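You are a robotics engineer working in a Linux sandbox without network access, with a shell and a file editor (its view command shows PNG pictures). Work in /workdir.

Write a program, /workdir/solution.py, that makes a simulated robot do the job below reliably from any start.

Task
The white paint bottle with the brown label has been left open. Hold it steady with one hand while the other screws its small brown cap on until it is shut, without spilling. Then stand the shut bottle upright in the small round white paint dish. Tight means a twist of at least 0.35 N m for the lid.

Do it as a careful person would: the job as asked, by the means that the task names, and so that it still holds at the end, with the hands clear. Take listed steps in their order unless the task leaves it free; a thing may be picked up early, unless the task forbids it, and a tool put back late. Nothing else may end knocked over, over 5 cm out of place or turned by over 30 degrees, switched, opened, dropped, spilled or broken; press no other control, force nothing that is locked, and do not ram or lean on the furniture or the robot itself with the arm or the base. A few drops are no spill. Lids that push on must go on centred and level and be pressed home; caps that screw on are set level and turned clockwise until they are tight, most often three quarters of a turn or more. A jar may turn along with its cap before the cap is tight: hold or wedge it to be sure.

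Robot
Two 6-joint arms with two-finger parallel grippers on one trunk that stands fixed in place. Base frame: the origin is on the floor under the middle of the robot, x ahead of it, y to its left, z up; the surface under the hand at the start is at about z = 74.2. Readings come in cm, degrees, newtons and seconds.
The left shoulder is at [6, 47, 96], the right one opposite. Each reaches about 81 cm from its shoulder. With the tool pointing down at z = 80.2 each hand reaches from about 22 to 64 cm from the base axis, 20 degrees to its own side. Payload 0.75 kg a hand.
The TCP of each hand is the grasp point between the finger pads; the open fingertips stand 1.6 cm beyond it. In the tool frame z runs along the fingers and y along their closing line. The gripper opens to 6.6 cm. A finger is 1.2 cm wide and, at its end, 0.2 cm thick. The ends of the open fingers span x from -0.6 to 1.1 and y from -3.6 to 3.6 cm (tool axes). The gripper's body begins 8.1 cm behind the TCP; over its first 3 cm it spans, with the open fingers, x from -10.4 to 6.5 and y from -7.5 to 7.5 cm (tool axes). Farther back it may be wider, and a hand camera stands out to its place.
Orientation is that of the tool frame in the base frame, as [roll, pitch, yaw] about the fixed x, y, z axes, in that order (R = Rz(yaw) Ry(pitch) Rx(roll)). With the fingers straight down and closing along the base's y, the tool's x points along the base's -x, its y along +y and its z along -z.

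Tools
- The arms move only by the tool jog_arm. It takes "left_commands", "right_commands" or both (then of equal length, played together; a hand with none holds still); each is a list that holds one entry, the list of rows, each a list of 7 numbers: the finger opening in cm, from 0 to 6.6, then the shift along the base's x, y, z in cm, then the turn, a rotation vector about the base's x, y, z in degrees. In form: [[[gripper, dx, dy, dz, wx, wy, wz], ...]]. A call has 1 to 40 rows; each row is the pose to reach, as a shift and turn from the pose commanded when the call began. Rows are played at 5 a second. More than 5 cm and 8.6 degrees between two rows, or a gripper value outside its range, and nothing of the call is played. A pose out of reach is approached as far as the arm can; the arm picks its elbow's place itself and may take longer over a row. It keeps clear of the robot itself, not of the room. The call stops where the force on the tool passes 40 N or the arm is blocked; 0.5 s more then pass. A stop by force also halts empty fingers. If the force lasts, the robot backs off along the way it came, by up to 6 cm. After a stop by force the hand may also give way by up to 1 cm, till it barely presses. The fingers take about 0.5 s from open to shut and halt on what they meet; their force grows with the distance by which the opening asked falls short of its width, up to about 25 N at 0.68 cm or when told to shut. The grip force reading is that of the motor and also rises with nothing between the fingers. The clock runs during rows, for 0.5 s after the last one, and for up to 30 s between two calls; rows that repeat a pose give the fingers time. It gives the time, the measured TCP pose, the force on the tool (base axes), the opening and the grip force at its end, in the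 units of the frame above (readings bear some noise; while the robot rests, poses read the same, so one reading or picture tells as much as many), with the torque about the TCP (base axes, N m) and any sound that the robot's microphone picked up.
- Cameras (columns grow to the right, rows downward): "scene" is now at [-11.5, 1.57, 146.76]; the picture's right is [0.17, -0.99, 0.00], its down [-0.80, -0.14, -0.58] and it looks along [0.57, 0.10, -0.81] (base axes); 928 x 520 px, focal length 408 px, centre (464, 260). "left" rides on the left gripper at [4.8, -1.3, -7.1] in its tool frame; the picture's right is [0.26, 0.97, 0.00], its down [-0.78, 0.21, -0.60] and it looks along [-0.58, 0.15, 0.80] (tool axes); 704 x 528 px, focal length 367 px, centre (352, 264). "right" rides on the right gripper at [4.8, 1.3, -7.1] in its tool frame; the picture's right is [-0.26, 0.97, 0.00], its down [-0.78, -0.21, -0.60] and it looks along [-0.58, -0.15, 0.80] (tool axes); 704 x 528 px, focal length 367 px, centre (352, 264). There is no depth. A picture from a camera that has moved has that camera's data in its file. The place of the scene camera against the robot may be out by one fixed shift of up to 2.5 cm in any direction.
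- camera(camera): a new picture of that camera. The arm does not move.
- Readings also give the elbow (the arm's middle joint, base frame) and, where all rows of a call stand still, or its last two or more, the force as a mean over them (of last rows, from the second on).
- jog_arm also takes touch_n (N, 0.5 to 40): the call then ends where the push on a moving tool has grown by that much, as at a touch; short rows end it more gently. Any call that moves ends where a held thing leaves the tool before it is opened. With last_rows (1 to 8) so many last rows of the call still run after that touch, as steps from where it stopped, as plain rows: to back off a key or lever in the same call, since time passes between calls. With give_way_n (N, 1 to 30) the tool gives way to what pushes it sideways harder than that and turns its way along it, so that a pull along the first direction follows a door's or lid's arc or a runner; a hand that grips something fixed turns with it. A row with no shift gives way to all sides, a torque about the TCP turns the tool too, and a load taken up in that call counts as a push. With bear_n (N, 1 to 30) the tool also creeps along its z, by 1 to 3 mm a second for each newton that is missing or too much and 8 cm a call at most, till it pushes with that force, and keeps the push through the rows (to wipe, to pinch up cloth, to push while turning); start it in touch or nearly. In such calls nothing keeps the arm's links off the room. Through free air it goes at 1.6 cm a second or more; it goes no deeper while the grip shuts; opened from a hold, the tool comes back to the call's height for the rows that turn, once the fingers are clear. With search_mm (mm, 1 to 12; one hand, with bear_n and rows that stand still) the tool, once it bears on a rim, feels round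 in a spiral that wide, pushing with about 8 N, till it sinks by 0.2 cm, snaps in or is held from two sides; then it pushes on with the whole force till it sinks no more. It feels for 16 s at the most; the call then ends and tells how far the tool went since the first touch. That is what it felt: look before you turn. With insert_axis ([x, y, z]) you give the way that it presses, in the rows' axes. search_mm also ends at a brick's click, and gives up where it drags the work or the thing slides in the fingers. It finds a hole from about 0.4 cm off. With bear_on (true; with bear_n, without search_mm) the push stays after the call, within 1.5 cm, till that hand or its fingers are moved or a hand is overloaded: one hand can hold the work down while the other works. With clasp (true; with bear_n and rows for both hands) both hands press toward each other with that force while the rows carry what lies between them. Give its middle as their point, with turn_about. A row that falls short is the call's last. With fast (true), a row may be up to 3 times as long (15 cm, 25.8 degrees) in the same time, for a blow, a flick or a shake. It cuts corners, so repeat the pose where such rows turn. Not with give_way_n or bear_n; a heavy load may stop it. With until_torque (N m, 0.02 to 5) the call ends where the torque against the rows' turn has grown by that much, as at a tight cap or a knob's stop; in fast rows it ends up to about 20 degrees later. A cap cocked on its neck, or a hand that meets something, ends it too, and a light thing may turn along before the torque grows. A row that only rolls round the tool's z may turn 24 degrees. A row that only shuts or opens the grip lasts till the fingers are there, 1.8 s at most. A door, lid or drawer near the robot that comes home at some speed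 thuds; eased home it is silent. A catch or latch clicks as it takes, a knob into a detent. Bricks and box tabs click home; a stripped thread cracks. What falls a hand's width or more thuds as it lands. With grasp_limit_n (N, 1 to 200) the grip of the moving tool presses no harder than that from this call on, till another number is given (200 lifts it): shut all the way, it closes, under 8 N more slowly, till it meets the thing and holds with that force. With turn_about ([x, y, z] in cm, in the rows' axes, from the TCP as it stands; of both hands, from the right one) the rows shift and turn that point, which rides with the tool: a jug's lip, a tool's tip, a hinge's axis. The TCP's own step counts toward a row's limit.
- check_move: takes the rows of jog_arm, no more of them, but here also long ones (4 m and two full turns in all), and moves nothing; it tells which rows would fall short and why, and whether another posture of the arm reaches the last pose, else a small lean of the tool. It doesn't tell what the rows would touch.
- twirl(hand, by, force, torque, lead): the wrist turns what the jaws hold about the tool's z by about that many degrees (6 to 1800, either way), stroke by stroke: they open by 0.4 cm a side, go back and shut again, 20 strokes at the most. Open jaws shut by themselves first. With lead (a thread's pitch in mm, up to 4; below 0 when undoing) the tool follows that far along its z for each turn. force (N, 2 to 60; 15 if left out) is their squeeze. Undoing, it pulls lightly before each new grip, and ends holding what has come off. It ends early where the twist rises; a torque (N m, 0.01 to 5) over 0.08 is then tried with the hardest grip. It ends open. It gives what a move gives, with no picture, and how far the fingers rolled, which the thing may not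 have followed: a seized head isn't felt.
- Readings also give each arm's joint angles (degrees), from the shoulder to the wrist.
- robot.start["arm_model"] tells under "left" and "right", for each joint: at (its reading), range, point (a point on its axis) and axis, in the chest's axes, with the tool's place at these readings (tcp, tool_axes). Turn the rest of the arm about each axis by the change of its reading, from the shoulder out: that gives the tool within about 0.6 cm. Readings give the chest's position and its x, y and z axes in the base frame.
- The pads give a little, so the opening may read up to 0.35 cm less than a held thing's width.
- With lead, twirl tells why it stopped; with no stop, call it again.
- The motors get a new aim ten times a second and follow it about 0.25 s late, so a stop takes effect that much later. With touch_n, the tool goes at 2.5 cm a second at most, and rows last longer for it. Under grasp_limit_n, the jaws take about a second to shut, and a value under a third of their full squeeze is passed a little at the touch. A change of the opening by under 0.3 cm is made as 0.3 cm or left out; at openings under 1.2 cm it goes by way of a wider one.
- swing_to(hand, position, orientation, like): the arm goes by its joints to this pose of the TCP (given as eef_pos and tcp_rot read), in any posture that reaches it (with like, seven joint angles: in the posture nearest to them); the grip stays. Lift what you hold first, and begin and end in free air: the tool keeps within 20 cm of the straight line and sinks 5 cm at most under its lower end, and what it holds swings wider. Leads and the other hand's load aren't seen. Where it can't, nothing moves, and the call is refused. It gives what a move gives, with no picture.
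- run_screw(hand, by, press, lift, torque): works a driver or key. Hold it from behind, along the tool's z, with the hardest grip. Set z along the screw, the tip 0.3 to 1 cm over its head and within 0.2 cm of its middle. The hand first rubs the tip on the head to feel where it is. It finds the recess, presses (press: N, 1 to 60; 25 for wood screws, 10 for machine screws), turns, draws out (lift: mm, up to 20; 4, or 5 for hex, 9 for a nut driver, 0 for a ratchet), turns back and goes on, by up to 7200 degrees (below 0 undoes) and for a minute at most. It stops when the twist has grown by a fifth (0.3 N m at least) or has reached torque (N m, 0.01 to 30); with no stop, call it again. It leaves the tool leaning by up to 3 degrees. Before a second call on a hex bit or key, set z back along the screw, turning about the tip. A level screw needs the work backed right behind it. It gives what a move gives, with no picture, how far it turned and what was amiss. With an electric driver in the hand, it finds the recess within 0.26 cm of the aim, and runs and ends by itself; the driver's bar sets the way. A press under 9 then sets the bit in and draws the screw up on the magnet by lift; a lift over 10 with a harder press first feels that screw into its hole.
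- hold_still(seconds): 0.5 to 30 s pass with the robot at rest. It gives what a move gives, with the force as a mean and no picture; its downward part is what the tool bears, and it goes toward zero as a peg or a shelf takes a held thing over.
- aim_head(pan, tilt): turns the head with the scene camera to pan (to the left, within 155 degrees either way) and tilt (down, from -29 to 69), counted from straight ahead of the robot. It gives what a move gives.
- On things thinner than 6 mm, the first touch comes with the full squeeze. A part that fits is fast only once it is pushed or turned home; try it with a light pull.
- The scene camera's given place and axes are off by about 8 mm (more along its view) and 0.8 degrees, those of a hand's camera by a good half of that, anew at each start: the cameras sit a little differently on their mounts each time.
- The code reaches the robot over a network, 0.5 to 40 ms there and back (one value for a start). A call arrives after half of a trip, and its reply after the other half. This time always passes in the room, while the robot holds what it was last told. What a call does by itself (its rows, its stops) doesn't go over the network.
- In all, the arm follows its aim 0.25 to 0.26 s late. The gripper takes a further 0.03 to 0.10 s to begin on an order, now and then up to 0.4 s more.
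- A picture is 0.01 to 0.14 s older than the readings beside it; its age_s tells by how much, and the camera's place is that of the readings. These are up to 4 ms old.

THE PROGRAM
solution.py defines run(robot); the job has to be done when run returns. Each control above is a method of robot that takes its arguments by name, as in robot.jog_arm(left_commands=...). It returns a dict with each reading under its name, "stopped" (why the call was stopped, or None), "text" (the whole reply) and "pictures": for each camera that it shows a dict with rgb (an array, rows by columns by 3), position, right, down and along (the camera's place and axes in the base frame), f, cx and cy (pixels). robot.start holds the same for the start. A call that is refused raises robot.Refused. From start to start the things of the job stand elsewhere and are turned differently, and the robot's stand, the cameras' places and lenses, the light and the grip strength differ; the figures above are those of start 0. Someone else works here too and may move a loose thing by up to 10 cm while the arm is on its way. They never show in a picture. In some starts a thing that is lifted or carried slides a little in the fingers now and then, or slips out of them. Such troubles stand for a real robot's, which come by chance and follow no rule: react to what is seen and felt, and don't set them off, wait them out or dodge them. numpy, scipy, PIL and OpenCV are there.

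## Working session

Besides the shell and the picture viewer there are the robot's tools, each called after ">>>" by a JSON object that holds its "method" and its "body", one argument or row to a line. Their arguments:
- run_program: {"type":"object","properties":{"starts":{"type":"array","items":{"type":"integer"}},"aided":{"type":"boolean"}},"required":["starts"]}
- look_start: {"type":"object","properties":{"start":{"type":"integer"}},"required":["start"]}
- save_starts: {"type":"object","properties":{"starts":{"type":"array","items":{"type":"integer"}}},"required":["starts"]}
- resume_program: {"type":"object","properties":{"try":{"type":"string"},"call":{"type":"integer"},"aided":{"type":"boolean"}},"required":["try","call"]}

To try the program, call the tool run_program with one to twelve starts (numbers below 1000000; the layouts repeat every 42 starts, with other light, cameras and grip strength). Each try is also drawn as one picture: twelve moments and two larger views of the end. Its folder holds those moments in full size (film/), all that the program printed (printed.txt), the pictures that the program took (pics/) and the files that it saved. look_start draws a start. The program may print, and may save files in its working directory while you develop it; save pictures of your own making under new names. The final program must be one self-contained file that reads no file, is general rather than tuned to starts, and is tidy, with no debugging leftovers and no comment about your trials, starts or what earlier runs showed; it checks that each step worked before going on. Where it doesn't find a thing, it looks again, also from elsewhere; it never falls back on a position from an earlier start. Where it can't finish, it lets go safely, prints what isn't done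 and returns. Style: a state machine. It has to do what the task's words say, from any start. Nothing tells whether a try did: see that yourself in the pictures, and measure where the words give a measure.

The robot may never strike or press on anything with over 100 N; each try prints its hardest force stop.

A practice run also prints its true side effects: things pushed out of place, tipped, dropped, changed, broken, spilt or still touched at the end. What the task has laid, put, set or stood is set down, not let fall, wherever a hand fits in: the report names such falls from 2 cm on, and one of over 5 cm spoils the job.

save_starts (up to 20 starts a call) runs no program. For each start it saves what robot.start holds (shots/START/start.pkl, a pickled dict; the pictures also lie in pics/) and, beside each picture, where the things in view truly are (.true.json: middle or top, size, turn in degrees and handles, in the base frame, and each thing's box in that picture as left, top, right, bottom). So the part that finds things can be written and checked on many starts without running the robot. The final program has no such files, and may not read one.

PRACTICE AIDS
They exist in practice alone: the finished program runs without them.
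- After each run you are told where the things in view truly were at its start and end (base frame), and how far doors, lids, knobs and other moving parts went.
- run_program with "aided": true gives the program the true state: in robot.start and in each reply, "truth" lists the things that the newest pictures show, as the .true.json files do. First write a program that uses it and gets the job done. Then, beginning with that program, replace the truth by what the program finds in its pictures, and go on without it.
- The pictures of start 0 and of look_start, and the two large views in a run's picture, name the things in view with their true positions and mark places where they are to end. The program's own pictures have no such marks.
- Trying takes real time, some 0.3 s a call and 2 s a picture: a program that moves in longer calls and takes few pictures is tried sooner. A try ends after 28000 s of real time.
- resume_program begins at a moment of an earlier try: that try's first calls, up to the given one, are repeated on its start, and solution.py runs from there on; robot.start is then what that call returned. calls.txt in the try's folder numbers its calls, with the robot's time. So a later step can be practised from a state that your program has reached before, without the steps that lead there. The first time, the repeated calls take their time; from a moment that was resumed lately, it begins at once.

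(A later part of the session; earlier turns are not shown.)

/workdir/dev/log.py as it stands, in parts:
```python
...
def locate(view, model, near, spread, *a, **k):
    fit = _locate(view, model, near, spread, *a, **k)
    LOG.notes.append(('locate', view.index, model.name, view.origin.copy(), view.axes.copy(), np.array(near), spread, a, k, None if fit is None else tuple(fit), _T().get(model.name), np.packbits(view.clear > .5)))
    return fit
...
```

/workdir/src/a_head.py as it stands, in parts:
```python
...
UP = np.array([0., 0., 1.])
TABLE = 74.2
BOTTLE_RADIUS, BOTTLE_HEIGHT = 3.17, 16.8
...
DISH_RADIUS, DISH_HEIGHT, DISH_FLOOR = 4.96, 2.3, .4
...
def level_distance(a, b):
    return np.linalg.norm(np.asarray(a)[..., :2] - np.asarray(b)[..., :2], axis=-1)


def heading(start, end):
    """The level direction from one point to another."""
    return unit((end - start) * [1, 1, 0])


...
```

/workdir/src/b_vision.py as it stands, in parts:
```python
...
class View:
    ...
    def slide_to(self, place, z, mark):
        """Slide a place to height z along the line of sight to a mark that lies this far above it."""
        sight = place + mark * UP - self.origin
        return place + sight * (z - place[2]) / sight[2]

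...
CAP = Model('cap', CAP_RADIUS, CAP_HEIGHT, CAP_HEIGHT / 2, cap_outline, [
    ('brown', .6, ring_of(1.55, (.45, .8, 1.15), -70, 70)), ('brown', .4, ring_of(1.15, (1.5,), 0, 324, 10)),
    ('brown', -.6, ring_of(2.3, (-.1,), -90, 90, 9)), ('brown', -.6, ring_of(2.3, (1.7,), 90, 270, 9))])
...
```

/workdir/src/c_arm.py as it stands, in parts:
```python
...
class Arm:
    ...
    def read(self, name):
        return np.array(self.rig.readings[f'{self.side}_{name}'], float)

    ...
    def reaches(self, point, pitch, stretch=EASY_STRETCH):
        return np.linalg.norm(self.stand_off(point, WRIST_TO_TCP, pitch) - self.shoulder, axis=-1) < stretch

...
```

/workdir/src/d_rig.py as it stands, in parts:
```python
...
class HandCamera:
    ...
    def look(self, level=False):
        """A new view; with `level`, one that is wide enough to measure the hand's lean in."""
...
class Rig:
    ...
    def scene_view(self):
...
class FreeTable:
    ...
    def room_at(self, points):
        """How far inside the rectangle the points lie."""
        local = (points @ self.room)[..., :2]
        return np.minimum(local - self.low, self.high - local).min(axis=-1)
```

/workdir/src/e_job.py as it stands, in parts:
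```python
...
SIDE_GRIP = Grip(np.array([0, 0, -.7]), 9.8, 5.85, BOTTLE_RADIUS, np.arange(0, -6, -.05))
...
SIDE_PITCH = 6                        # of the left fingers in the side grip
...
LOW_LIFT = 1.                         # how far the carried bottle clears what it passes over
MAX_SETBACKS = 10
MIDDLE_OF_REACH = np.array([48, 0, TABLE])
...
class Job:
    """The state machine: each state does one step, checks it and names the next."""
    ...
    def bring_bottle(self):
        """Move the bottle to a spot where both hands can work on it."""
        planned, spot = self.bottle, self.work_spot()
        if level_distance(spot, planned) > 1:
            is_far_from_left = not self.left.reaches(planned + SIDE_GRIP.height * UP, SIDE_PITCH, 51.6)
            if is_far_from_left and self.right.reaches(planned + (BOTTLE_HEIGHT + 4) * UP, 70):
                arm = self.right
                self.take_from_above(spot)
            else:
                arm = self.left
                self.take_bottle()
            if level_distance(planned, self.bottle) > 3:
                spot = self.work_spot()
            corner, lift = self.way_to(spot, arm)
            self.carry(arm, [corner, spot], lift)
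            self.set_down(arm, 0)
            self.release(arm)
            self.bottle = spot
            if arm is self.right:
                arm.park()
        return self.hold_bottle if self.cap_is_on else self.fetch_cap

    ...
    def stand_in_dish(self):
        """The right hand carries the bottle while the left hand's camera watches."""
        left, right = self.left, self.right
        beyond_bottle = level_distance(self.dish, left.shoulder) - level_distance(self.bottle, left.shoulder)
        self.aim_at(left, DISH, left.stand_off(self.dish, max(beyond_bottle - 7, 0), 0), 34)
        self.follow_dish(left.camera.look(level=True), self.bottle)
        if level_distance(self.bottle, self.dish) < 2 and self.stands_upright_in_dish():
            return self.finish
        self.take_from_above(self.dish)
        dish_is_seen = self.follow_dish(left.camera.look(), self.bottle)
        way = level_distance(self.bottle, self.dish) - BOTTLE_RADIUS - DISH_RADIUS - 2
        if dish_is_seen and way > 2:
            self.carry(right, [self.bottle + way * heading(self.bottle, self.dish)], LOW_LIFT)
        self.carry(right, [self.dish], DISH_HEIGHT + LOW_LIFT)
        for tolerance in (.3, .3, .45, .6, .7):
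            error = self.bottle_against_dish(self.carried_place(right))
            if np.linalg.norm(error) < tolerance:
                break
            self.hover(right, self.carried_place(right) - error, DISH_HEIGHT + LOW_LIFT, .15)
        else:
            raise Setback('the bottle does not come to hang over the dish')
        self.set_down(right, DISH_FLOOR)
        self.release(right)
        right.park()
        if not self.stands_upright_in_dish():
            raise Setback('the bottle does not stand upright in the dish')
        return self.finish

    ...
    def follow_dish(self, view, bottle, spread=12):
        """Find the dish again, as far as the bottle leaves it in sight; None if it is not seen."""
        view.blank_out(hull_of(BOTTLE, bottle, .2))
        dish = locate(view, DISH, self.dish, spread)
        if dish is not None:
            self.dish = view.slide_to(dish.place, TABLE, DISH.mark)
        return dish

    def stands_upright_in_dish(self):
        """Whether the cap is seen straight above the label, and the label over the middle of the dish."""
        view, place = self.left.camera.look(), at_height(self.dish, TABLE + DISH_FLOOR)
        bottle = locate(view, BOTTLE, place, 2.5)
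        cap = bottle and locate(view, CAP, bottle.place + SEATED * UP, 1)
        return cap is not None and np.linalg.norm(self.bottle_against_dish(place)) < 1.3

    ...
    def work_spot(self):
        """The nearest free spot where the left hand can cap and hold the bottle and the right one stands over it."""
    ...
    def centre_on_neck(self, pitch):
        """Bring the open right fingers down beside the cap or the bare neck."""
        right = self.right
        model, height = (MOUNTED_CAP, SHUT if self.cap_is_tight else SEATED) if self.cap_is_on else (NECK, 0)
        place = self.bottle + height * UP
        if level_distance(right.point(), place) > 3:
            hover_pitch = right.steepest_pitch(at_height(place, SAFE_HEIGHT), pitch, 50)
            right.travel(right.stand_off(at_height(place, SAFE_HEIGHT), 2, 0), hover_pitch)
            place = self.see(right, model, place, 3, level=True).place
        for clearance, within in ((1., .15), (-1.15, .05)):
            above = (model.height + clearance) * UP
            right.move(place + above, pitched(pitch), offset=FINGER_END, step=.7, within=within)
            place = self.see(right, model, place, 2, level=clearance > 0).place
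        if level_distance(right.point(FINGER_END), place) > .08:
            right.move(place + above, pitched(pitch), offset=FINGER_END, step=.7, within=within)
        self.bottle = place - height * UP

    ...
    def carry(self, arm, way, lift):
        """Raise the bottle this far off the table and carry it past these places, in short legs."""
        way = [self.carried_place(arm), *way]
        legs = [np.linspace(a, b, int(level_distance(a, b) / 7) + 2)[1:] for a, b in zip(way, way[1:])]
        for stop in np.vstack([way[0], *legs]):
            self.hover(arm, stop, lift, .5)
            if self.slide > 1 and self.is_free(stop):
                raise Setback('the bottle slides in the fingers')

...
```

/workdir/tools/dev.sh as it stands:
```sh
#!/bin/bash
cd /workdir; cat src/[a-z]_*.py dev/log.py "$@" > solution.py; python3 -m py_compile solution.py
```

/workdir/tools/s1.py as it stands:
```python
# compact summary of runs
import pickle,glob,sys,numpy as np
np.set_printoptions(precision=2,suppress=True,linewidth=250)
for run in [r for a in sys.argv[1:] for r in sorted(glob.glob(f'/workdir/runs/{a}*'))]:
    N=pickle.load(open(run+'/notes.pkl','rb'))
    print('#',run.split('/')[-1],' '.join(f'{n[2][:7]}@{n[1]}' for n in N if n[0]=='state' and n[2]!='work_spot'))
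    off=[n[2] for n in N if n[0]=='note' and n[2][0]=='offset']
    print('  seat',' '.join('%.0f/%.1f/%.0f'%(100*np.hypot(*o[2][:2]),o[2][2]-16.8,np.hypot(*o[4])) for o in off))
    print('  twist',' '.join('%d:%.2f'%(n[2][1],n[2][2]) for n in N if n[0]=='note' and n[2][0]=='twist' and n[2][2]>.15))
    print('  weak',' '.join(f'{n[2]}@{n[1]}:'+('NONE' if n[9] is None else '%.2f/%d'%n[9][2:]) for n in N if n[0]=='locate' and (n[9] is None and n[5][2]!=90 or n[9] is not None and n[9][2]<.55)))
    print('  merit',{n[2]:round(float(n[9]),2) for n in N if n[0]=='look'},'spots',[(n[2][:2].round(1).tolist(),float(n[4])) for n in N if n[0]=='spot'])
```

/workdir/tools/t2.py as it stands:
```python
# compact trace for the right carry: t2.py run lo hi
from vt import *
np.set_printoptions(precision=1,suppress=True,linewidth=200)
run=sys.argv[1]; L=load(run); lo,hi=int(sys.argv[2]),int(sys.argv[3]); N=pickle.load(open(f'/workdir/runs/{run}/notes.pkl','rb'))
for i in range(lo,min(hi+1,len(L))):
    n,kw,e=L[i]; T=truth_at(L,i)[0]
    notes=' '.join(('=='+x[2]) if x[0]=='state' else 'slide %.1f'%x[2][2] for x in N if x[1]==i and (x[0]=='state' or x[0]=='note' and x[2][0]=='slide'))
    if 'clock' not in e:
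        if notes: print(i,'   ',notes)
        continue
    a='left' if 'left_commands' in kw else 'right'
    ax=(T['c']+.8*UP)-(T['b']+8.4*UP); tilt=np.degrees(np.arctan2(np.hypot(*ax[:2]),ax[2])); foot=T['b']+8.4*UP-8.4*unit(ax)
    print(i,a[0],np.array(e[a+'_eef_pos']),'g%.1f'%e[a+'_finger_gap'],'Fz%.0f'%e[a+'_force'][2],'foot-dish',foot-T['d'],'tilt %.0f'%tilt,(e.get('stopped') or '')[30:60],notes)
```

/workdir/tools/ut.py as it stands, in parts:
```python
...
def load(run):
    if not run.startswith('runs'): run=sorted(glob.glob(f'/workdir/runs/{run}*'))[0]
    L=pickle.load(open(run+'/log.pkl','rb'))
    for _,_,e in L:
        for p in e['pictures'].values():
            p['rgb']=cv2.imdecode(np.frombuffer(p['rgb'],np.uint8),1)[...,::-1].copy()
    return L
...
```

```bash
cd /workdir/tools && python3 - <<'EOF'
import pickle,glob,numpy as np
np.set_printoptions(precision=2,suppress=True,linewidth=220)
for r in sorted(glob.glob('/workdir/runs/040*')):
    N=pickle.load(open(r+'/notes.pkl','rb'))
    T=[n[2] for n in N if n[0]=='note' and n[2][0]=='twist']
    print(r[-8:],'right',np.array([t[2] for t in T]),'\n          left',np.array([t[3][2] for t in T]))
EOF
```

```text
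start227 right [0.07 0.07 0.04 0.07 0.08 0.03 0.04 0.08 0.06 0.05 0.08 0.09 0.55 0.62 0.57 0.67] 
          left [-0.04 -0.03 -0.04 -0.03  0.02 -0.02 -0.01  0.02 -0.01 -0.06  0.   -0.03 -0.38 -0.53 -0.51 -0.62]
start228 right [0.08 0.04 0.04 0.08 0.06 0.05 0.1  0.02 0.03 0.01 0.03 0.09 0.49 0.63] 
          left [-0.03 -0.04 -0.03 -0.05  0.01  0.08  0.06 -0.04 -0.06 -0.12 -0.08 -0.01 -0.43 -0.52]
start229 right [0.08 0.06 0.03 0.06 0.07 0.05 0.09 0.06 0.05 0.11 0.03 0.14 0.13 0.67] 
          left [ 0.05 -0.06 -0.06  0.04 -0.01  0.1  -0.11  0.05 -0.07 -0.08 -0.16 -0.09 -0.11 -0.47]
start230 right [0.01 0.05 0.05 0.07 0.06 0.09 0.04 0.05 0.05 0.11 0.11 0.08 0.59 0.66] 
          left [-0.04 -0.04 -0.02  0.05  0.05  0.01  0.08 -0.11 -0.07 -0.1  -0.03 -0.06 -0.4  -0.52]
start231 right [0.04 0.02 0.13 0.11 0.02 0.05 0.03 0.11 0.1  0.09 0.1  0.11 0.02 0.11 0.06 0.62 0.76] 
          left [ 0.02 -0.04  0.01  0.02 -0.02  0.02  0.02  0.    0.04 -0.02 -0.06  0.04 -0.01 -0.1  -0.09 -0.46 -0.58]
start232 right [0.08 0.06 0.09 0.06 0.08 0.09 0.06 0.12 0.05 0.08 0.05 0.06 0.49 0.4  0.7 ] 
          left [-0.02 -0.04 -0.01 -0.05 -0.09  0.01  0.05 -0.05 -0.01 -0.06 -0.11  0.05 -0.37 -0.24 -0.55]
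start233 right [0.09 0.12 0.1  0.12 0.06 0.11 0.06 0.03 0.07 0.09 0.03 0.02 0.51 0.69] 
          left [ 0.02 -0.01  0.02  0.05  0.05  0.04  0.04 -0.03 -0.02 -0.03 -0.05 -0.03 -0.38 -0.56]
start234 right [0.12 0.12 0.03 0.04 0.04 0.1  0.03 0.03 0.05 0.11 0.13 0.06 0.44 0.67] 
          left [-0.04 -0.04  0.03 -0.01  0.   -0.01  0.   -0.04 -0.05 -0.05 -0.03 -0.03 -0.39 -0.46]
start235 right [0.04 0.11 0.08 0.08 0.09 0.04 0.03 0.05 0.1  0.1  0.04 0.08 0.51 0.66] 
          left [-0.01 -0.02  0.03  0.03  0.05  0.03  0.    0.04  0.06  0.03 -0.05 -0.02 -0.36 -0.48]
start236 right [0.04 0.03 0.09 0.08 0.07 0.04 0.03 0.1  0.09 0.08 0.08 0.05 0.54 0.68] 
          left [ 0.    0.04  0.08  0.    0.01  0.08 -0.01 -0.02 -0.01 -0.01 -0.02  0.   -0.35 -0.48]
start237 right [0.08 0.1  0.12 0.08 0.09 0.1  0.06 0.03 0.05 0.07 0.08 0.05 0.45 0.6  0.69] 
          left [ 0.   -0.04  0.01  0.03  0.03  0.03  0.04  0.01 -0.03 -0.03 -0.03 -0.07 -0.38 -0.5  -0.61]
start238 right [0.07 0.1  0.05 0.06 0.07 0.02 0.05 0.02 0.08 0.07 0.05 0.08 0.51 0.64] 
          left [ 0.04  0.05 -0.01  0.07  0.04 -0.02  0.08 -0.05  0.02  0.05 -0.02  0.07 -0.37 -0.45]
```

```bash
cd /workdir && cat > dev/fake.py <<'EOF'

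# ---- pretend that a thing was moved after it was seen
_survey = Job.survey
def _fake_survey(self):
    nxt = _survey(self)
    if not hasattr(self, 'faked'):
        rng = np.random.default_rng(int(abs(self.rig.robot.start['left_eef_pos'][0]) * 1000))
        self.faked = ['bottle', 'cap', 'dish'][int(rng.integers(3))]
        for _ in range(500):
            a = rng.uniform(0, 6.283); new = getattr(self, self.faked) + 9 * np.array([np.cos(a), np.sin(a), 0])
            others = [getattr(self, n) for n in ('bottle', 'cap', 'dish') if n != self.faked]
            if self.table.room_at(new) > 3 and min(level_distance(new, o) for o in others) > 9: break
        print('FAKED', self.faked, getattr(self, self.faked).round(1), '->', new.round(1))
        setattr(self, self.faked, new)
    return nxt
_fake_survey.__name__ = 'survey'
Job.survey = _fake_survey
EOF
tools/dev.sh dev/fake.py && echo ok
```

```text
ok
```

>>> {"method": "run_program", "body": {
  "starts": [239,240,241,242,243,244,245,246,247,248,249,250],
  "aided": true
}}

```text
start 239: the program ran to its end; ended at 381 s after 208 calls; force stops 0; side effects: none; picture: runs/041_start239/film.png
truly, at the start (base frame, cm): sepia wash bottle middle [39.9, -25.0, 82.6], turned 20.0 degrees; paint dish middle [26.3, -19.1, 75.4], turned 110.0 degrees; flatbed scanner scan button middle [40.4, -33.4, 83.5], slid to -0.0 (shut 0.0, open 0.2); lid middle [54.4, 2.1, 75.0], turned -45.0 degrees; scanner lid middle [67.8, -35.3, 85.0], turned to -0.0 degrees (shut 0.0, open 80.0)
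truly, at the end (base frame, cm): sepia wash bottle middle [26.3, -18.8, 83.0], turned 39.0 degrees; paint dish middle [26.3, -19.1, 75.4], turned 110.0 degrees; lid middle [26.3, -18.8, 91.0], turned 29.0 degrees; flatbed scanner scan button middle [40.4, -33.4, 83.5], slid to -0.0 (shut 0.0, open 0.2)
truly, parts that move: flatbed scanner scan button slides from 0 (shut) to 2 (open) mm: -0 at the start, -0 to -0 on the way, -0 at the end; scanner lid turns from 0 (shut) to 80 (open) degrees: -0 at the start, -0 to -0 on the way, -0 at the end
FAKED bottle [ 39.9 -25.   74.2] -> [ 40.4 -16.1  74.2]
bring_bottle: the right camera does not see the neck where it was
stand_in_dish: the right fingers have lost their hold

start 240: the program ran to its end; ended at 348 s after 195 calls; force stops 0; side effects: none; picture: runs/041_start240/film.png
truly, at the start (base frame, cm): sepia wash bottle middle [65.9, 12.7, 82.6], turned 123.0 degrees; paint dish middle [36.2, -6.8, 75.4], turned 14.0 degrees; flatbed scanner scan button middle [40.4, -26.3, 83.5], slid to -0.0 (shut 0.0, open 0.2); lid middle [54.4, 9.2, 75.0], turned -45.0 degrees; scanner lid middle [67.8, -28.2, 85.0], turned to -0.0 degrees (shut 0.0, open 80.0)
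truly, at the end (base frame, cm): sepia wash bottle middle [36.4, -6.6, 83.0], turned 89.0 degrees; paint dish middle [36.2, -6.8, 75.4], turned 14.0 degrees; flatbed scanner scan button middle [40.4, -26.3, 83.5], slid to -0.0 (shut 0.0, open 0.2); lid middle [36.4, -6.6, 91.0], turned -33.0 degrees
truly, parts that move: flatbed scanner scan button slides from 0 (shut) to 2 (open) mm: -0 at the start, -0 to -0 on the way, -0 at the end; scanner lid turns from 0 (shut) to 80 (open) degrees: -0 at the start, -0 to -0 on the way, -0 at the end; printer paper drawer slides from 0 (shut) to 306 (open) mm: 0 at the start, 0 to 0 on the way, 0 at the end; printer power switch turns from -7 (shut) to 7 (open) degrees: 7 at the start, 7 to 7 on the way, 7 at the end
FAKED cap [54.3  9.2 74.2] -> [50.6  0.9 74.2]

start 241: the program ran to its end; ended at 331 s after 191 calls; force stops 0; side effects: none; picture: runs/041_start241/film.png
truly, at the start (base frame, cm): sepia wash bottle middle [49.1, 13.8, 82.6], turned -19.0 degrees; paint dish middle [33.2, -15.8, 75.4], turned -65.0 degrees; flatbed scanner scan button middle [44.0, -22.8, 83.5], slid to -0.0 (shut 0.0, open 0.2); lid middle [58.0, 12.7, 75.0], turned -45.0 degrees
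truly, at the end (base frame, cm): sepia wash bottle middle [33.0, -15.6, 83.0], turned -70.0 degrees; paint dish middle [33.2, -15.8, 75.4], turned -65.0 degrees; lid middle [33.0, -15.6, 91.0], turned -20.0 degrees; flatbed scanner scan button middle [44.0, -22.8, 83.5], slid to -0.0 (shut 0.0, open 0.2)
truly, parts that move: flatbed scanner scan button slides from 0 (shut) to 2 (open) mm: -0 at the start, -0 to -0 on the way, -0 at the end; scanner lid turns from 0 (shut) to 80 (open) degrees: -0 at the start, -0 to -0 on the way, -0 at the end
FAKED cap [58.6 12.1 74.2] -> [57.8 21.1 74.2]

start 242: the program ran to its end; ended at 303 s after 171 calls; force stops 0; side effects: none; picture: runs/041_start242/film.png
truly, at the start (base frame, cm): sepia wash bottle middle [40.3, 0.2, 82.6], turned 146.0 degrees; paint dish middle [26.7, -7.8, 75.4], turned 119.0 degrees; flatbed scanner scan button middle [40.5, -26.3, 83.5], slid to -0.0 (shut 0.0, open 0.2); scanner lid middle [67.8, -28.2, 85.0], turned to -0.0 degrees (shut 0.0, open 80.0); lid middle [54.4, 9.2, 75.0], turned -45.0 degrees
truly, at the end (base frame, cm): sepia wash bottle middle [26.8, -7.6, 83.0], turned 150.0 degrees; paint dish middle [26.7, -7.8, 75.4], turned 119.0 degrees; flatbed scanner scan button middle [40.5, -26.3, 83.5], slid to -0.0 (shut 0.0, open 0.2); lid middle [26.8, -7.6, 91.0], turned 41.0 degrees
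truly, parts that move: flatbed scanner scan button slides from 0 (shut) to 2 (open) mm: -0 at the start, -0 to -0 on the way, -0 at the end; scanner lid turns from 0 (shut) to 80 (open) degrees: -0 at the start, -0 to -0 on the way, -0 at the end
FAKED dish [26.5 -8.2 74.2] -> [ 28.3 -17.   74.2]

start 243: the program ran to its end; ended at 307 s after 178 calls; force stops 0; side effects: none; picture: runs/041_start243/film.png
truly, at the start (base frame, cm): sepia wash bottle middle [52.3, 8.5, 82.6], turned -8.0 degrees; paint dish middle [27.7, -8.2, 75.4], turned -68.0 degrees; flatbed scanner scan button middle [47.5, -19.2, 83.5], slid to -0.0 (shut 0.0, open 0.2); lid middle [61.5, 16.3, 75.0], turned -45.0 degrees
truly, at the end (base frame, cm): sepia wash bottle middle [27.7, -8.1, 83.0], turned -13.0 degrees; paint dish middle [27.7, -8.2, 75.4], turned -68.0 degrees; lid middle [27.7, -8.1, 91.0], turned 40.0 degrees; flatbed scanner scan button middle [47.5, -19.2, 83.5], slid to -0.0 (shut 0.0, open 0.2)
truly, parts that move: flatbed scanner scan button slides from 0 (shut) to 2 (open) mm: -0 at the start, -0 to -0 on the way, -0 at the end; scanner lid turns from 0 (shut) to 80 (open) degrees: -0 at the start, -0 to -0 on the way, -0 at the end
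FAKED dish [26.6 -8.6 74.2] -> [30.7 -0.6 74.2]

start 244: the program ran to its end; ended at 345 s after 214 calls; force stops 0; side effects: paint dish was pushed out of place; picture: runs/041_start244/film.png
truly, at the start (base frame, cm): sepia wash bottle middle [45.8, 12.5, 82.6], turned 147.0 degrees; paint dish middle [39.2, 1.3, 75.4], turned 149.0 degrees; flatbed scanner scan button middle [44.0, -22.8, 83.5], slid to -0.0 (shut 0.0, open 0.2); lid middle [58.0, 12.8, 75.0], turned -45.0 degrees
truly, at the end (base frame, cm): sepia wash bottle middle [34.6, -2.3, 83.0], turned 139.0 degrees; paint dish middle [34.6, -2.3, 75.4], turned 130.0 degrees; flatbed scanner scan button middle [44.0, -22.8, 83.5], slid to -0.0 (shut 0.0, open 0.2); lid middle [34.6, -2.3, 91.0], turned 27.0 degrees
truly, parts that move: flatbed scanner scan button slides from 0 (shut) to 2 (open) mm: -0 at the start, -0 to -0 on the way, -0 at the end; scanner lid turns from 0 (shut) to 80 (open) degrees: -0 at the start, -0 to -0 on the way, -0 at the end
FAKED dish [39.2  1.  74.2] -> [31.  -2.8 74.2]

start 245: the program ran to its end; ended at 394 s after 203 calls; force stops 0; side effects: none; picture: runs/041_start245/film.png
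truly, at the start (base frame, cm): sepia wash bottle middle [44.3, -19.4, 82.6], turned -72.0 degrees; paint dish middle [30.5, -14.6, 75.4], turned -2.0 degrees; flatbed scanner scan button middle [47.5, -26.3, 83.5], slid to -0.0 (shut 0.0, open 0.2); lid middle [61.5, 9.2, 75.0], turned -45.0 degrees; scanner lid middle [74.9, -28.2, 85.0], turned to -0.0 degrees (shut 0.0, open 80.0)
truly, at the end (base frame, cm): sepia wash bottle middle [30.5, -14.4, 83.0], turned -53.0 degrees; paint dish middle [30.5, -14.6, 75.4], turned -2.0 degrees; lid middle [30.5, -14.4, 91.0], turned 15.0 degrees; flatbed scanner scan button middle [47.5, -26.3, 83.5], slid to -0.0 (shut 0.0, open 0.2)
truly, parts that move: flatbed scanner scan button slides from 0 (shut) to 2 (open) mm: -0 at the start, -0 to -0 on the way, -0 at the end; scanner lid turns from 0 (shut) to 80 (open) degrees: -0 at the start, -0 to -0 on the way, -0 at the end
FAKED bottle [ 44.  -19.7  74.2] -> [ 42.8 -10.8  74.2]
set_cap: the left arm does not reach [ 46. -15.  94.]

start 246: the program ran to its end; ended at 315 s after 167 calls; force stops 0; side effects: none; picture: runs/041_start246/film.png
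truly, at the start (base frame, cm): sepia wash bottle middle [64.7, 9.9, 82.6], turned 88.0 degrees; paint dish middle [40.4, -2.8, 75.4], turned 124.0 degrees; flatbed scanner scan button middle [44.0, -29.8, 83.5], slid to -0.0 (shut 0.0, open 0.2)
truly, at the end (base frame, cm): sepia wash bottle middle [40.5, -2.6, 83.0], turned 53.0 degrees; paint dish middle [40.5, -2.8, 75.4], turned 124.0 degrees; flatbed scanner scan button middle [44.0, -29.8, 83.5], slid to -0.0 (shut 0.0, open 0.2); lid middle [40.5, -2.6, 91.0], turned 9.0 degrees
truly, parts that move: flatbed scanner scan button slides from 0 (shut) to 2 (open) mm: -0 at the start, -0 to -0 on the way, -0 at the end; printer paper drawer slides from 0 (shut) to 306 (open) mm: 0 at the start, 0 to 0 on the way, 0 at the end; scanner lid turns from 0 (shut) to 80 (open) degrees: -0 at the start, -0 to -0 on the way, -0 at the end
FAKED bottle [64.8  9.8 74.2] -> [67.7 18.3 74.2]

start 247: the program ran to its end; ended at 324 s after 188 calls; force stops 0; side effects: none; picture: runs/041_start247/film.png
truly, at the start (base frame, cm): sepia wash bottle middle [45.7, 0.8, 82.6], turned -84.0 degrees; paint dish middle [28.3, -10.0, 75.4], turned 142.0 degrees; flatbed scanner scan button middle [47.5, -19.2, 83.5], slid to -0.0 (shut 0.0, open 0.2)
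truly, at the end (base frame, cm): sepia wash bottle middle [28.5, -10.0, 83.0], turned -89.0 degrees; paint dish middle [28.3, -10.0, 75.4], turned 142.0 degrees; lid middle [28.5, -10.0, 91.0], turned 27.0 degrees; flatbed scanner scan button middle [47.5, -19.2, 83.5], slid to -0.0 (shut 0.0, open 0.2)
truly, parts that move: flatbed scanner scan button slides from 0 (shut) to 2 (open) mm: -0 at the start, -0 to -0 on the way, -0 at the end; scanner lid turns from 0 (shut) to 80 (open) degrees: -0 at the start, -0 to -0 on the way, -0 at the end
FAKED cap [61.3 17.3 74.2] -> [62.5  8.4 74.2]

start 248: the program ran to its end; ended at 292 s after 162 calls; force stops 0; side effects: none; picture: runs/041_start248/film.png
truly, at the start (base frame, cm): sepia wash bottle middle [50.4, -0.4, 82.6], turned 37.0 degrees; paint dish middle [33.7, -19.6, 75.4], turned 102.0 degrees; flatbed scanner scan button middle [40.4, -26.3, 83.5], slid to -0.0 (shut 0.0, open 0.2); lid middle [54.4, 9.2, 75.0], turned -45.0 degrees; scanner lid middle [67.8, -28.2, 85.0], turned to -0.0 degrees (shut 0.0, open 80.0)
truly, at the end (base frame, cm): sepia wash bottle middle [33.9, -19.1, 83.0], turned 20.0 degrees; paint dish middle [33.7, -19.6, 75.4], turned 102.0 degrees; lid middle [33.9, -19.1, 91.0], turned 28.0 degrees; flatbed scanner scan button middle [40.4, -26.3, 83.5], slid to -0.0 (shut 0.0, open 0.2)
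truly, parts that move: flatbed scanner scan button slides from 0 (shut) to 2 (open) mm: -0 at the start, -0 to -0 on the way, -0 at the end; scanner lid turns from 0 (shut) to 80 (open) degrees: -0 at the start, -0 to -0 on the way, -0 at the end
FAKED bottle [50.1  0.1 74.2] -> [43.7  6.4 74.2]

start 249: the program ran to its end; ended at 296 s after 165 calls; force stops 0; side effects: none; picture: runs/041_start249/film.png
truly, at the start (base frame, cm): sepia wash bottle middle [54.4, -3.2, 82.6], turned 36.0 degrees; paint dish middle [26.4, -12.6, 75.4], turned 25.0 degrees; flatbed scanner scan button middle [40.5, -26.3, 83.5], slid to -0.0 (shut 0.0, open 0.2); lid middle [54.4, 9.2, 75.0], turned -45.0 degrees; scanner lid middle [67.8, -28.2, 85.0], turned to -0.0 degrees (shut 0.0, open 80.0)
truly, at the end (base frame, cm): sepia wash bottle middle [26.5, -12.4, 83.0], turned 33.0 degrees; paint dish middle [26.4, -12.6, 75.4], turned 25.0 degrees; lid middle [26.5, -12.4, 91.0], turned 41.0 degrees; flatbed scanner scan button middle [40.5, -26.3, 83.5], slid to -0.0 (shut 0.0, open 0.2)
truly, parts that move: flatbed scanner scan button slides from 0 (shut) to 2 (open) mm: -0 at the start, -0 to -0 on the way, -0 at the end; scanner lid turns from 0 (shut) to 80 (open) degrees: -0 at the start, -0 to -0 on the way, -0 at the end
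FAKED dish [ 25.1 -12.7  74.2] -> [ 31.6 -18.9  74.2]

start 250: the program ran to its end; ended at 359 s after 200 calls; force stops 0; side effects: paint dish was pushed out of place; picture: runs/041_start250/film.png
truly, at the start (base frame, cm): sepia wash bottle middle [49.6, -6.9, 82.6], turned -92.0 degrees; paint dish middle [38.3, -13.4, 75.4], turned 141.0 degrees; flatbed scanner scan button middle [44.0, -22.8, 83.5], slid to -0.0 (shut 0.0, open 0.2); lid middle [58.0, 12.7, 75.0], turned -45.0 degrees
truly, at the end (base frame, cm): sepia wash bottle middle [27.0, -14.5, 83.0], turned -101.0 degrees; paint dish middle [27.0, -14.6, 75.4], turned 130.0 degrees; lid middle [27.0, -14.5, 91.0], turned 28.0 degrees; flatbed scanner scan button middle [44.0, -22.8, 83.5], slid to -0.0 (shut 0.0, open 0.2)
truly, parts that move: flatbed scanner scan button slides from 0 (shut) to 2 (open) mm: -0 at the start, -0 to -0 on the way, -0 at the end; scanner lid turns from 0 (shut) to 80 (open) degrees: -0 at the start, -0 to -0 on the way, -0 at the end
FAKED dish [ 37.8 -12.7  74.2] -> [38.5 -3.7 74.2]
bring_bottle: the load meets something before it is down
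```

```bash
cd /workdir/tools && python3 s1.py 041_start239 041_start250 041_start244 | grep '#'; python3 t2.py 041_start250 17 45; echo; python3 t2.py 041_start239 158 185
```

```text
# 041_start239 survey@0 bring_b@9 let_go@11 survey@12 bring_b@21 fetch_c@49 set_cap@61 hold_bo@93 screw_c@104 stand_i@140 let_go@155 survey@162 stand_i@171 finish@207
# 041_start250 survey@0 bring_b@9 let_go@39 survey@45 bring_b@54 fetch_c@54 set_cap@64 hold_bo@96 screw_c@108 stand_i@158 finish@199
# 041_start244 survey@0 bring_b@12 fetch_c@37 set_cap@47 hold_bo@115 screw_c@126 stand_i@169 finish@213
17 l [51.5 -5.8 83.1] g6.6 Fz2 foot-dish [ 8.2 -0.8 11.2] tilt 110  
18 l [51.5 -5.8 83.2] g5.7 Fz1 foot-dish [ 8.2 -0.8 11.2] tilt 110  
20 l [51.4 -5.8 83.2] g5.7 Fz-9 foot-dish [ 7.9 -0.5 11.3] tilt 110  
21 l [51.3 -5.7 83.8] g5.7 Fz-8 foot-dish [ 7.8 -0.5 12. ] tilt 111  
22 l [51.2 -5.7 83.9] g5.7 Fz-8 foot-dish [ 7.8 -0.4 12.1] tilt 111  
23     slide 0.0
24 l [48.6 -9.2 85. ] g5.7 Fz-2 foot-dish [ 4.8 -3.7 13.1] tilt 110  
25     slide 0.1
26 l [ 46.  -12.3  85.4] g5.7 Fz1 foot-dish [ 3.2 -6.3 13.3] tilt 109  
27 l [ 46.1 -12.3  85.4] g5.7 Fz3 foot-dish [ 3.2 -6.4 13.3] tilt 109  
28 l [ 46.1 -12.3  85.4] g5.7 Fz-1 foot-dish [ 3.2 -6.4 13.2] tilt 108  
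29 l [ 46.  -12.4  85.4] g5.7 Fz-3 foot-dish [ 3.2 -6.4 13.3] tilt 109  
30 l [ 46.  -12.3  85.4] g5.7 Fz3 foot-dish [ 3.2 -6.4 13.2] tilt 108  
31 l [ 45.9 -12.3  85.4] g5.7 Fz5 foot-dish [ 3.3 -6.4 13.2] tilt 108  
32 l [ 45.8 -12.4  85.3] g5.7 Fz8 foot-dish [ 3.3 -6.5 13.1] tilt 108  
33     slide 0.0
34 l [ 42.1 -13.6  85.4] g5.7 Fz9 foot-dish [ 2.5 -6.8 13. ] tilt 107  
35     slide 0.0
36 l [ 38.8 -14.6  85.4] g5.7 Fz6 foot-dish [ 2.2 -7.1 12.8] tilt 106  
37     slide 0.0
38 l [ 39.3 -15.1  85.1] g5.7 Fz9 foot-dish [ 2.7 -7.6 12.3] tilt 105  
39 l [ 39.4 -15.   85. ] g5.7 Fz14 foot-dish [ 2.8 -7.6 12.1] tilt 105  ==let_go
40 l [ 38.8 -15.5  83.2] g5.6 Fz2 foot-dish [ 4.8 -8.2 10.3] tilt 102  
41 l [ 38.8 -15.4  82.7] g6.6 Fz2 foot-dish [ 4.3 -7.2 10.1] tilt 102  
42 l [ 36.1 -11.   81.3] g6.6 Fz-4 foot-dish [ 4.3 -7.2 10.1] tilt 102  
43 l [ 36.1 -11.   81.3] g6.6 Fz-3 foot-dish [ 4.3 -7.2 10.1] tilt 102  
44 l [ 35.4 -11.7  98.1] g6.6 Fz0 foot-dish [ 4.3 -7.1 10.1] tilt 102  
45 l [ 27.6  30.5 106.9] g6.6 Fz4 foot-dish [ 4.3 -7.1 10.1] tilt 102  ==survey

158 r [32.7 -8.  94.9] g6.6 Fz2 foot-dish [ 5.6 10.9 -0.1] tilt 0  
159 r [32.6 -8.1 99.9] g6.6 Fz-2 foot-dish [ 5.6 10.9 -0.1] tilt 0  
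160 r [ 27.9 -31.  106.6] g6.6 Fz-2 foot-dish [ 5.6 10.9 -0.1] tilt 0  
161 r [ 27.9 -30.9 106.6] g6.6 Fz-0 foot-dish [ 5.6 10.9 -0.1] tilt 0  
162 l [ 28.1  30.8 106.7] g6.5 Fz-2 foot-dish [ 5.6 10.9 -0.1] tilt 0  ==survey
163 r [ 28.1 -30.8 106.2] g6.6 Fz-0 foot-dish [ 5.6 10.9 -0.1] tilt 0  
164 r [ 28.1 -30.8 106.1] g6.6 Fz2 foot-dish [ 5.6 10.9 -0.1] tilt 0  
165 r [ 28.1 -30.8 106.1] g6.6 Fz2 foot-dish [ 5.6 10.9 -0.1] tilt 0  
167 l [ 22.9  11.6 100.2] g6.5 Fz1 foot-dish [ 5.6 10.9 -0.1] tilt 0  
168 l [ 22.9  11.5 100.2] g6.5 Fz0 foot-dish [ 5.6 10.9 -0.1] tilt 0  
170 l [ 28.1  30.7 106.5] g6.5 Fz-4 foot-dish [ 5.6 10.9 -0.1] tilt 0  
171     ==stand_in_dish
172 l [ 18.5   5.6 103.5] g6.5 Fz-0 foot-dish [ 5.6 10.9 -0.1] tilt 0  
174 r [ 30.7 -10.  100.1] g6.6 Fz-6 foot-dish [ 5.6 10.9 -0.1] tilt 0  
176 r [32.  -8.1 93.5] g6.6 Fz2 foot-dish [ 5.6 10.9 -0.1] tilt 0  
177 r [32.  -8.3 93.5] g6.6 Fz-1 foot-dish [ 5.6 10.9 -0.1] tilt 0  
179 r [32.  -8.3 91.6] g6.6 Fz-3 foot-dish [ 5.6 10.9 -0.1] tilt 0  
181 r [32.3 -7.9 88.5] g6.6 Fz-1 foot-dish [ 5.6 10.9 -0.1] tilt 0  
182 r [32.3 -8.1 88.5] g6.6 Fz0 foot-dish [ 5.6 10.9 -0.1] tilt 0  
183 r [32.3 -8.  84.6] g6.6 Fz-1 foot-dish [ 5.6 10.9 -0.1] tilt 0  
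184 r [32.3 -8.  84.6] g5.8 Fz-0 foot-dish [ 5.6 10.9 -0.1] tilt 0  
```

```bash
cd /workdir && cp -r src src_040 && python3 - <<'EOF'
def sub(path, old, new, n=1):
    s = open(path).read()
    assert s.count(old) == n, (path, old, s.count(old))
    open(path, 'w').write(s.replace(old, new))
E='src/e_job.py'
sub(E,'''        planned, spot = self.bottle, self.work_spot()
        if level_distance(spot, planned) > 1:
            is_far_from_left = not self.left.reaches(planned + SIDE_GRIP.height * UP, SIDE_PITCH, 51.6)
            if is_far_from_left and self.right.reaches(planned + (BOTTLE_HEIGHT + 4) * UP, 70):
''','''        spot = self.work_spot()
        if level_distance(spot, self.bottle) > 1:
            is_far_from_left = not self.left.reaches(self.bottle + SIDE_GRIP.height * UP, SIDE_PITCH, 51.6)
            if is_far_from_left and self.right.reaches(self.bottle + (BOTTLE_HEIGHT + 4) * UP, 70):
''')
sub(E,'''            if level_distance(planned, self.bottle) > 3:
                spot = self.work_spot()
''','''            self.follow_dish_and_cap()
            spot = self.work_spot()
''')
sub(E,'''    def stands_upright_in_dish(self):''','''    def follow_dish_and_cap(self):
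        """Find the dish and the loose cap again from the head, as far as the arms leave them in sight."""
        view = self.rig.scene_view()
        self.follow_dish(view, self.bottle)
        cap = None if self.cap_is_on else locate(view, CAP, self.cap, 12, 0)
        if cap is not None:
            self.cap = view.slide_to(cap.place, TABLE, CAP.mark)

    def stands_upright_in_dish(self):''')
sub(E,'''        dish_is_seen = self.follow_dish(left.camera.look(), self.bottle)
        way = level_distance(self.bottle, self.dish) - BOTTLE_RADIUS - DISH_RADIUS - 2
        if dish_is_seen and way > 2:
            self.carry(right, [self.bottle + way * heading(self.bottle, self.dish)], LOW_LIFT)
        self.carry(right, [self.dish], DISH_HEIGHT + LOW_LIFT)
''','''        place = self.bottle
        while self.follow_dish(left.camera.look(), place):
            way = level_distance(place, self.dish) - BOTTLE_RADIUS - DISH_RADIUS - 2
            if way < 2:
                break
            place = place + min(way, LEG) * heading(place, self.dish)
            self.carry(right, [place], LOW_LIFT)
        self.carry(right, [self.dish], DISH_HEIGHT + LOW_LIFT)
''')
sub(E,'int(level_distance(a, b) / 7) + 2)','int(level_distance(a, b) / (LEG + .5)) + 2)')
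sub(E,'MAX_SETBACKS = 10','LEG = 6.5                             # how far it is carried between two looks\nMAX_SETBACKS = 10')
EOF
sed -i "s/self.faked = \['bottle', 'cap', 'dish'\]\[int(rng.integers(3))\]/self.faked = ['dish', 'cap', 'dish'][int(rng.integers(3))]/" dev/fake.py
tools/dev.sh dev/fake.py && echo ok
```

```text
ok
```

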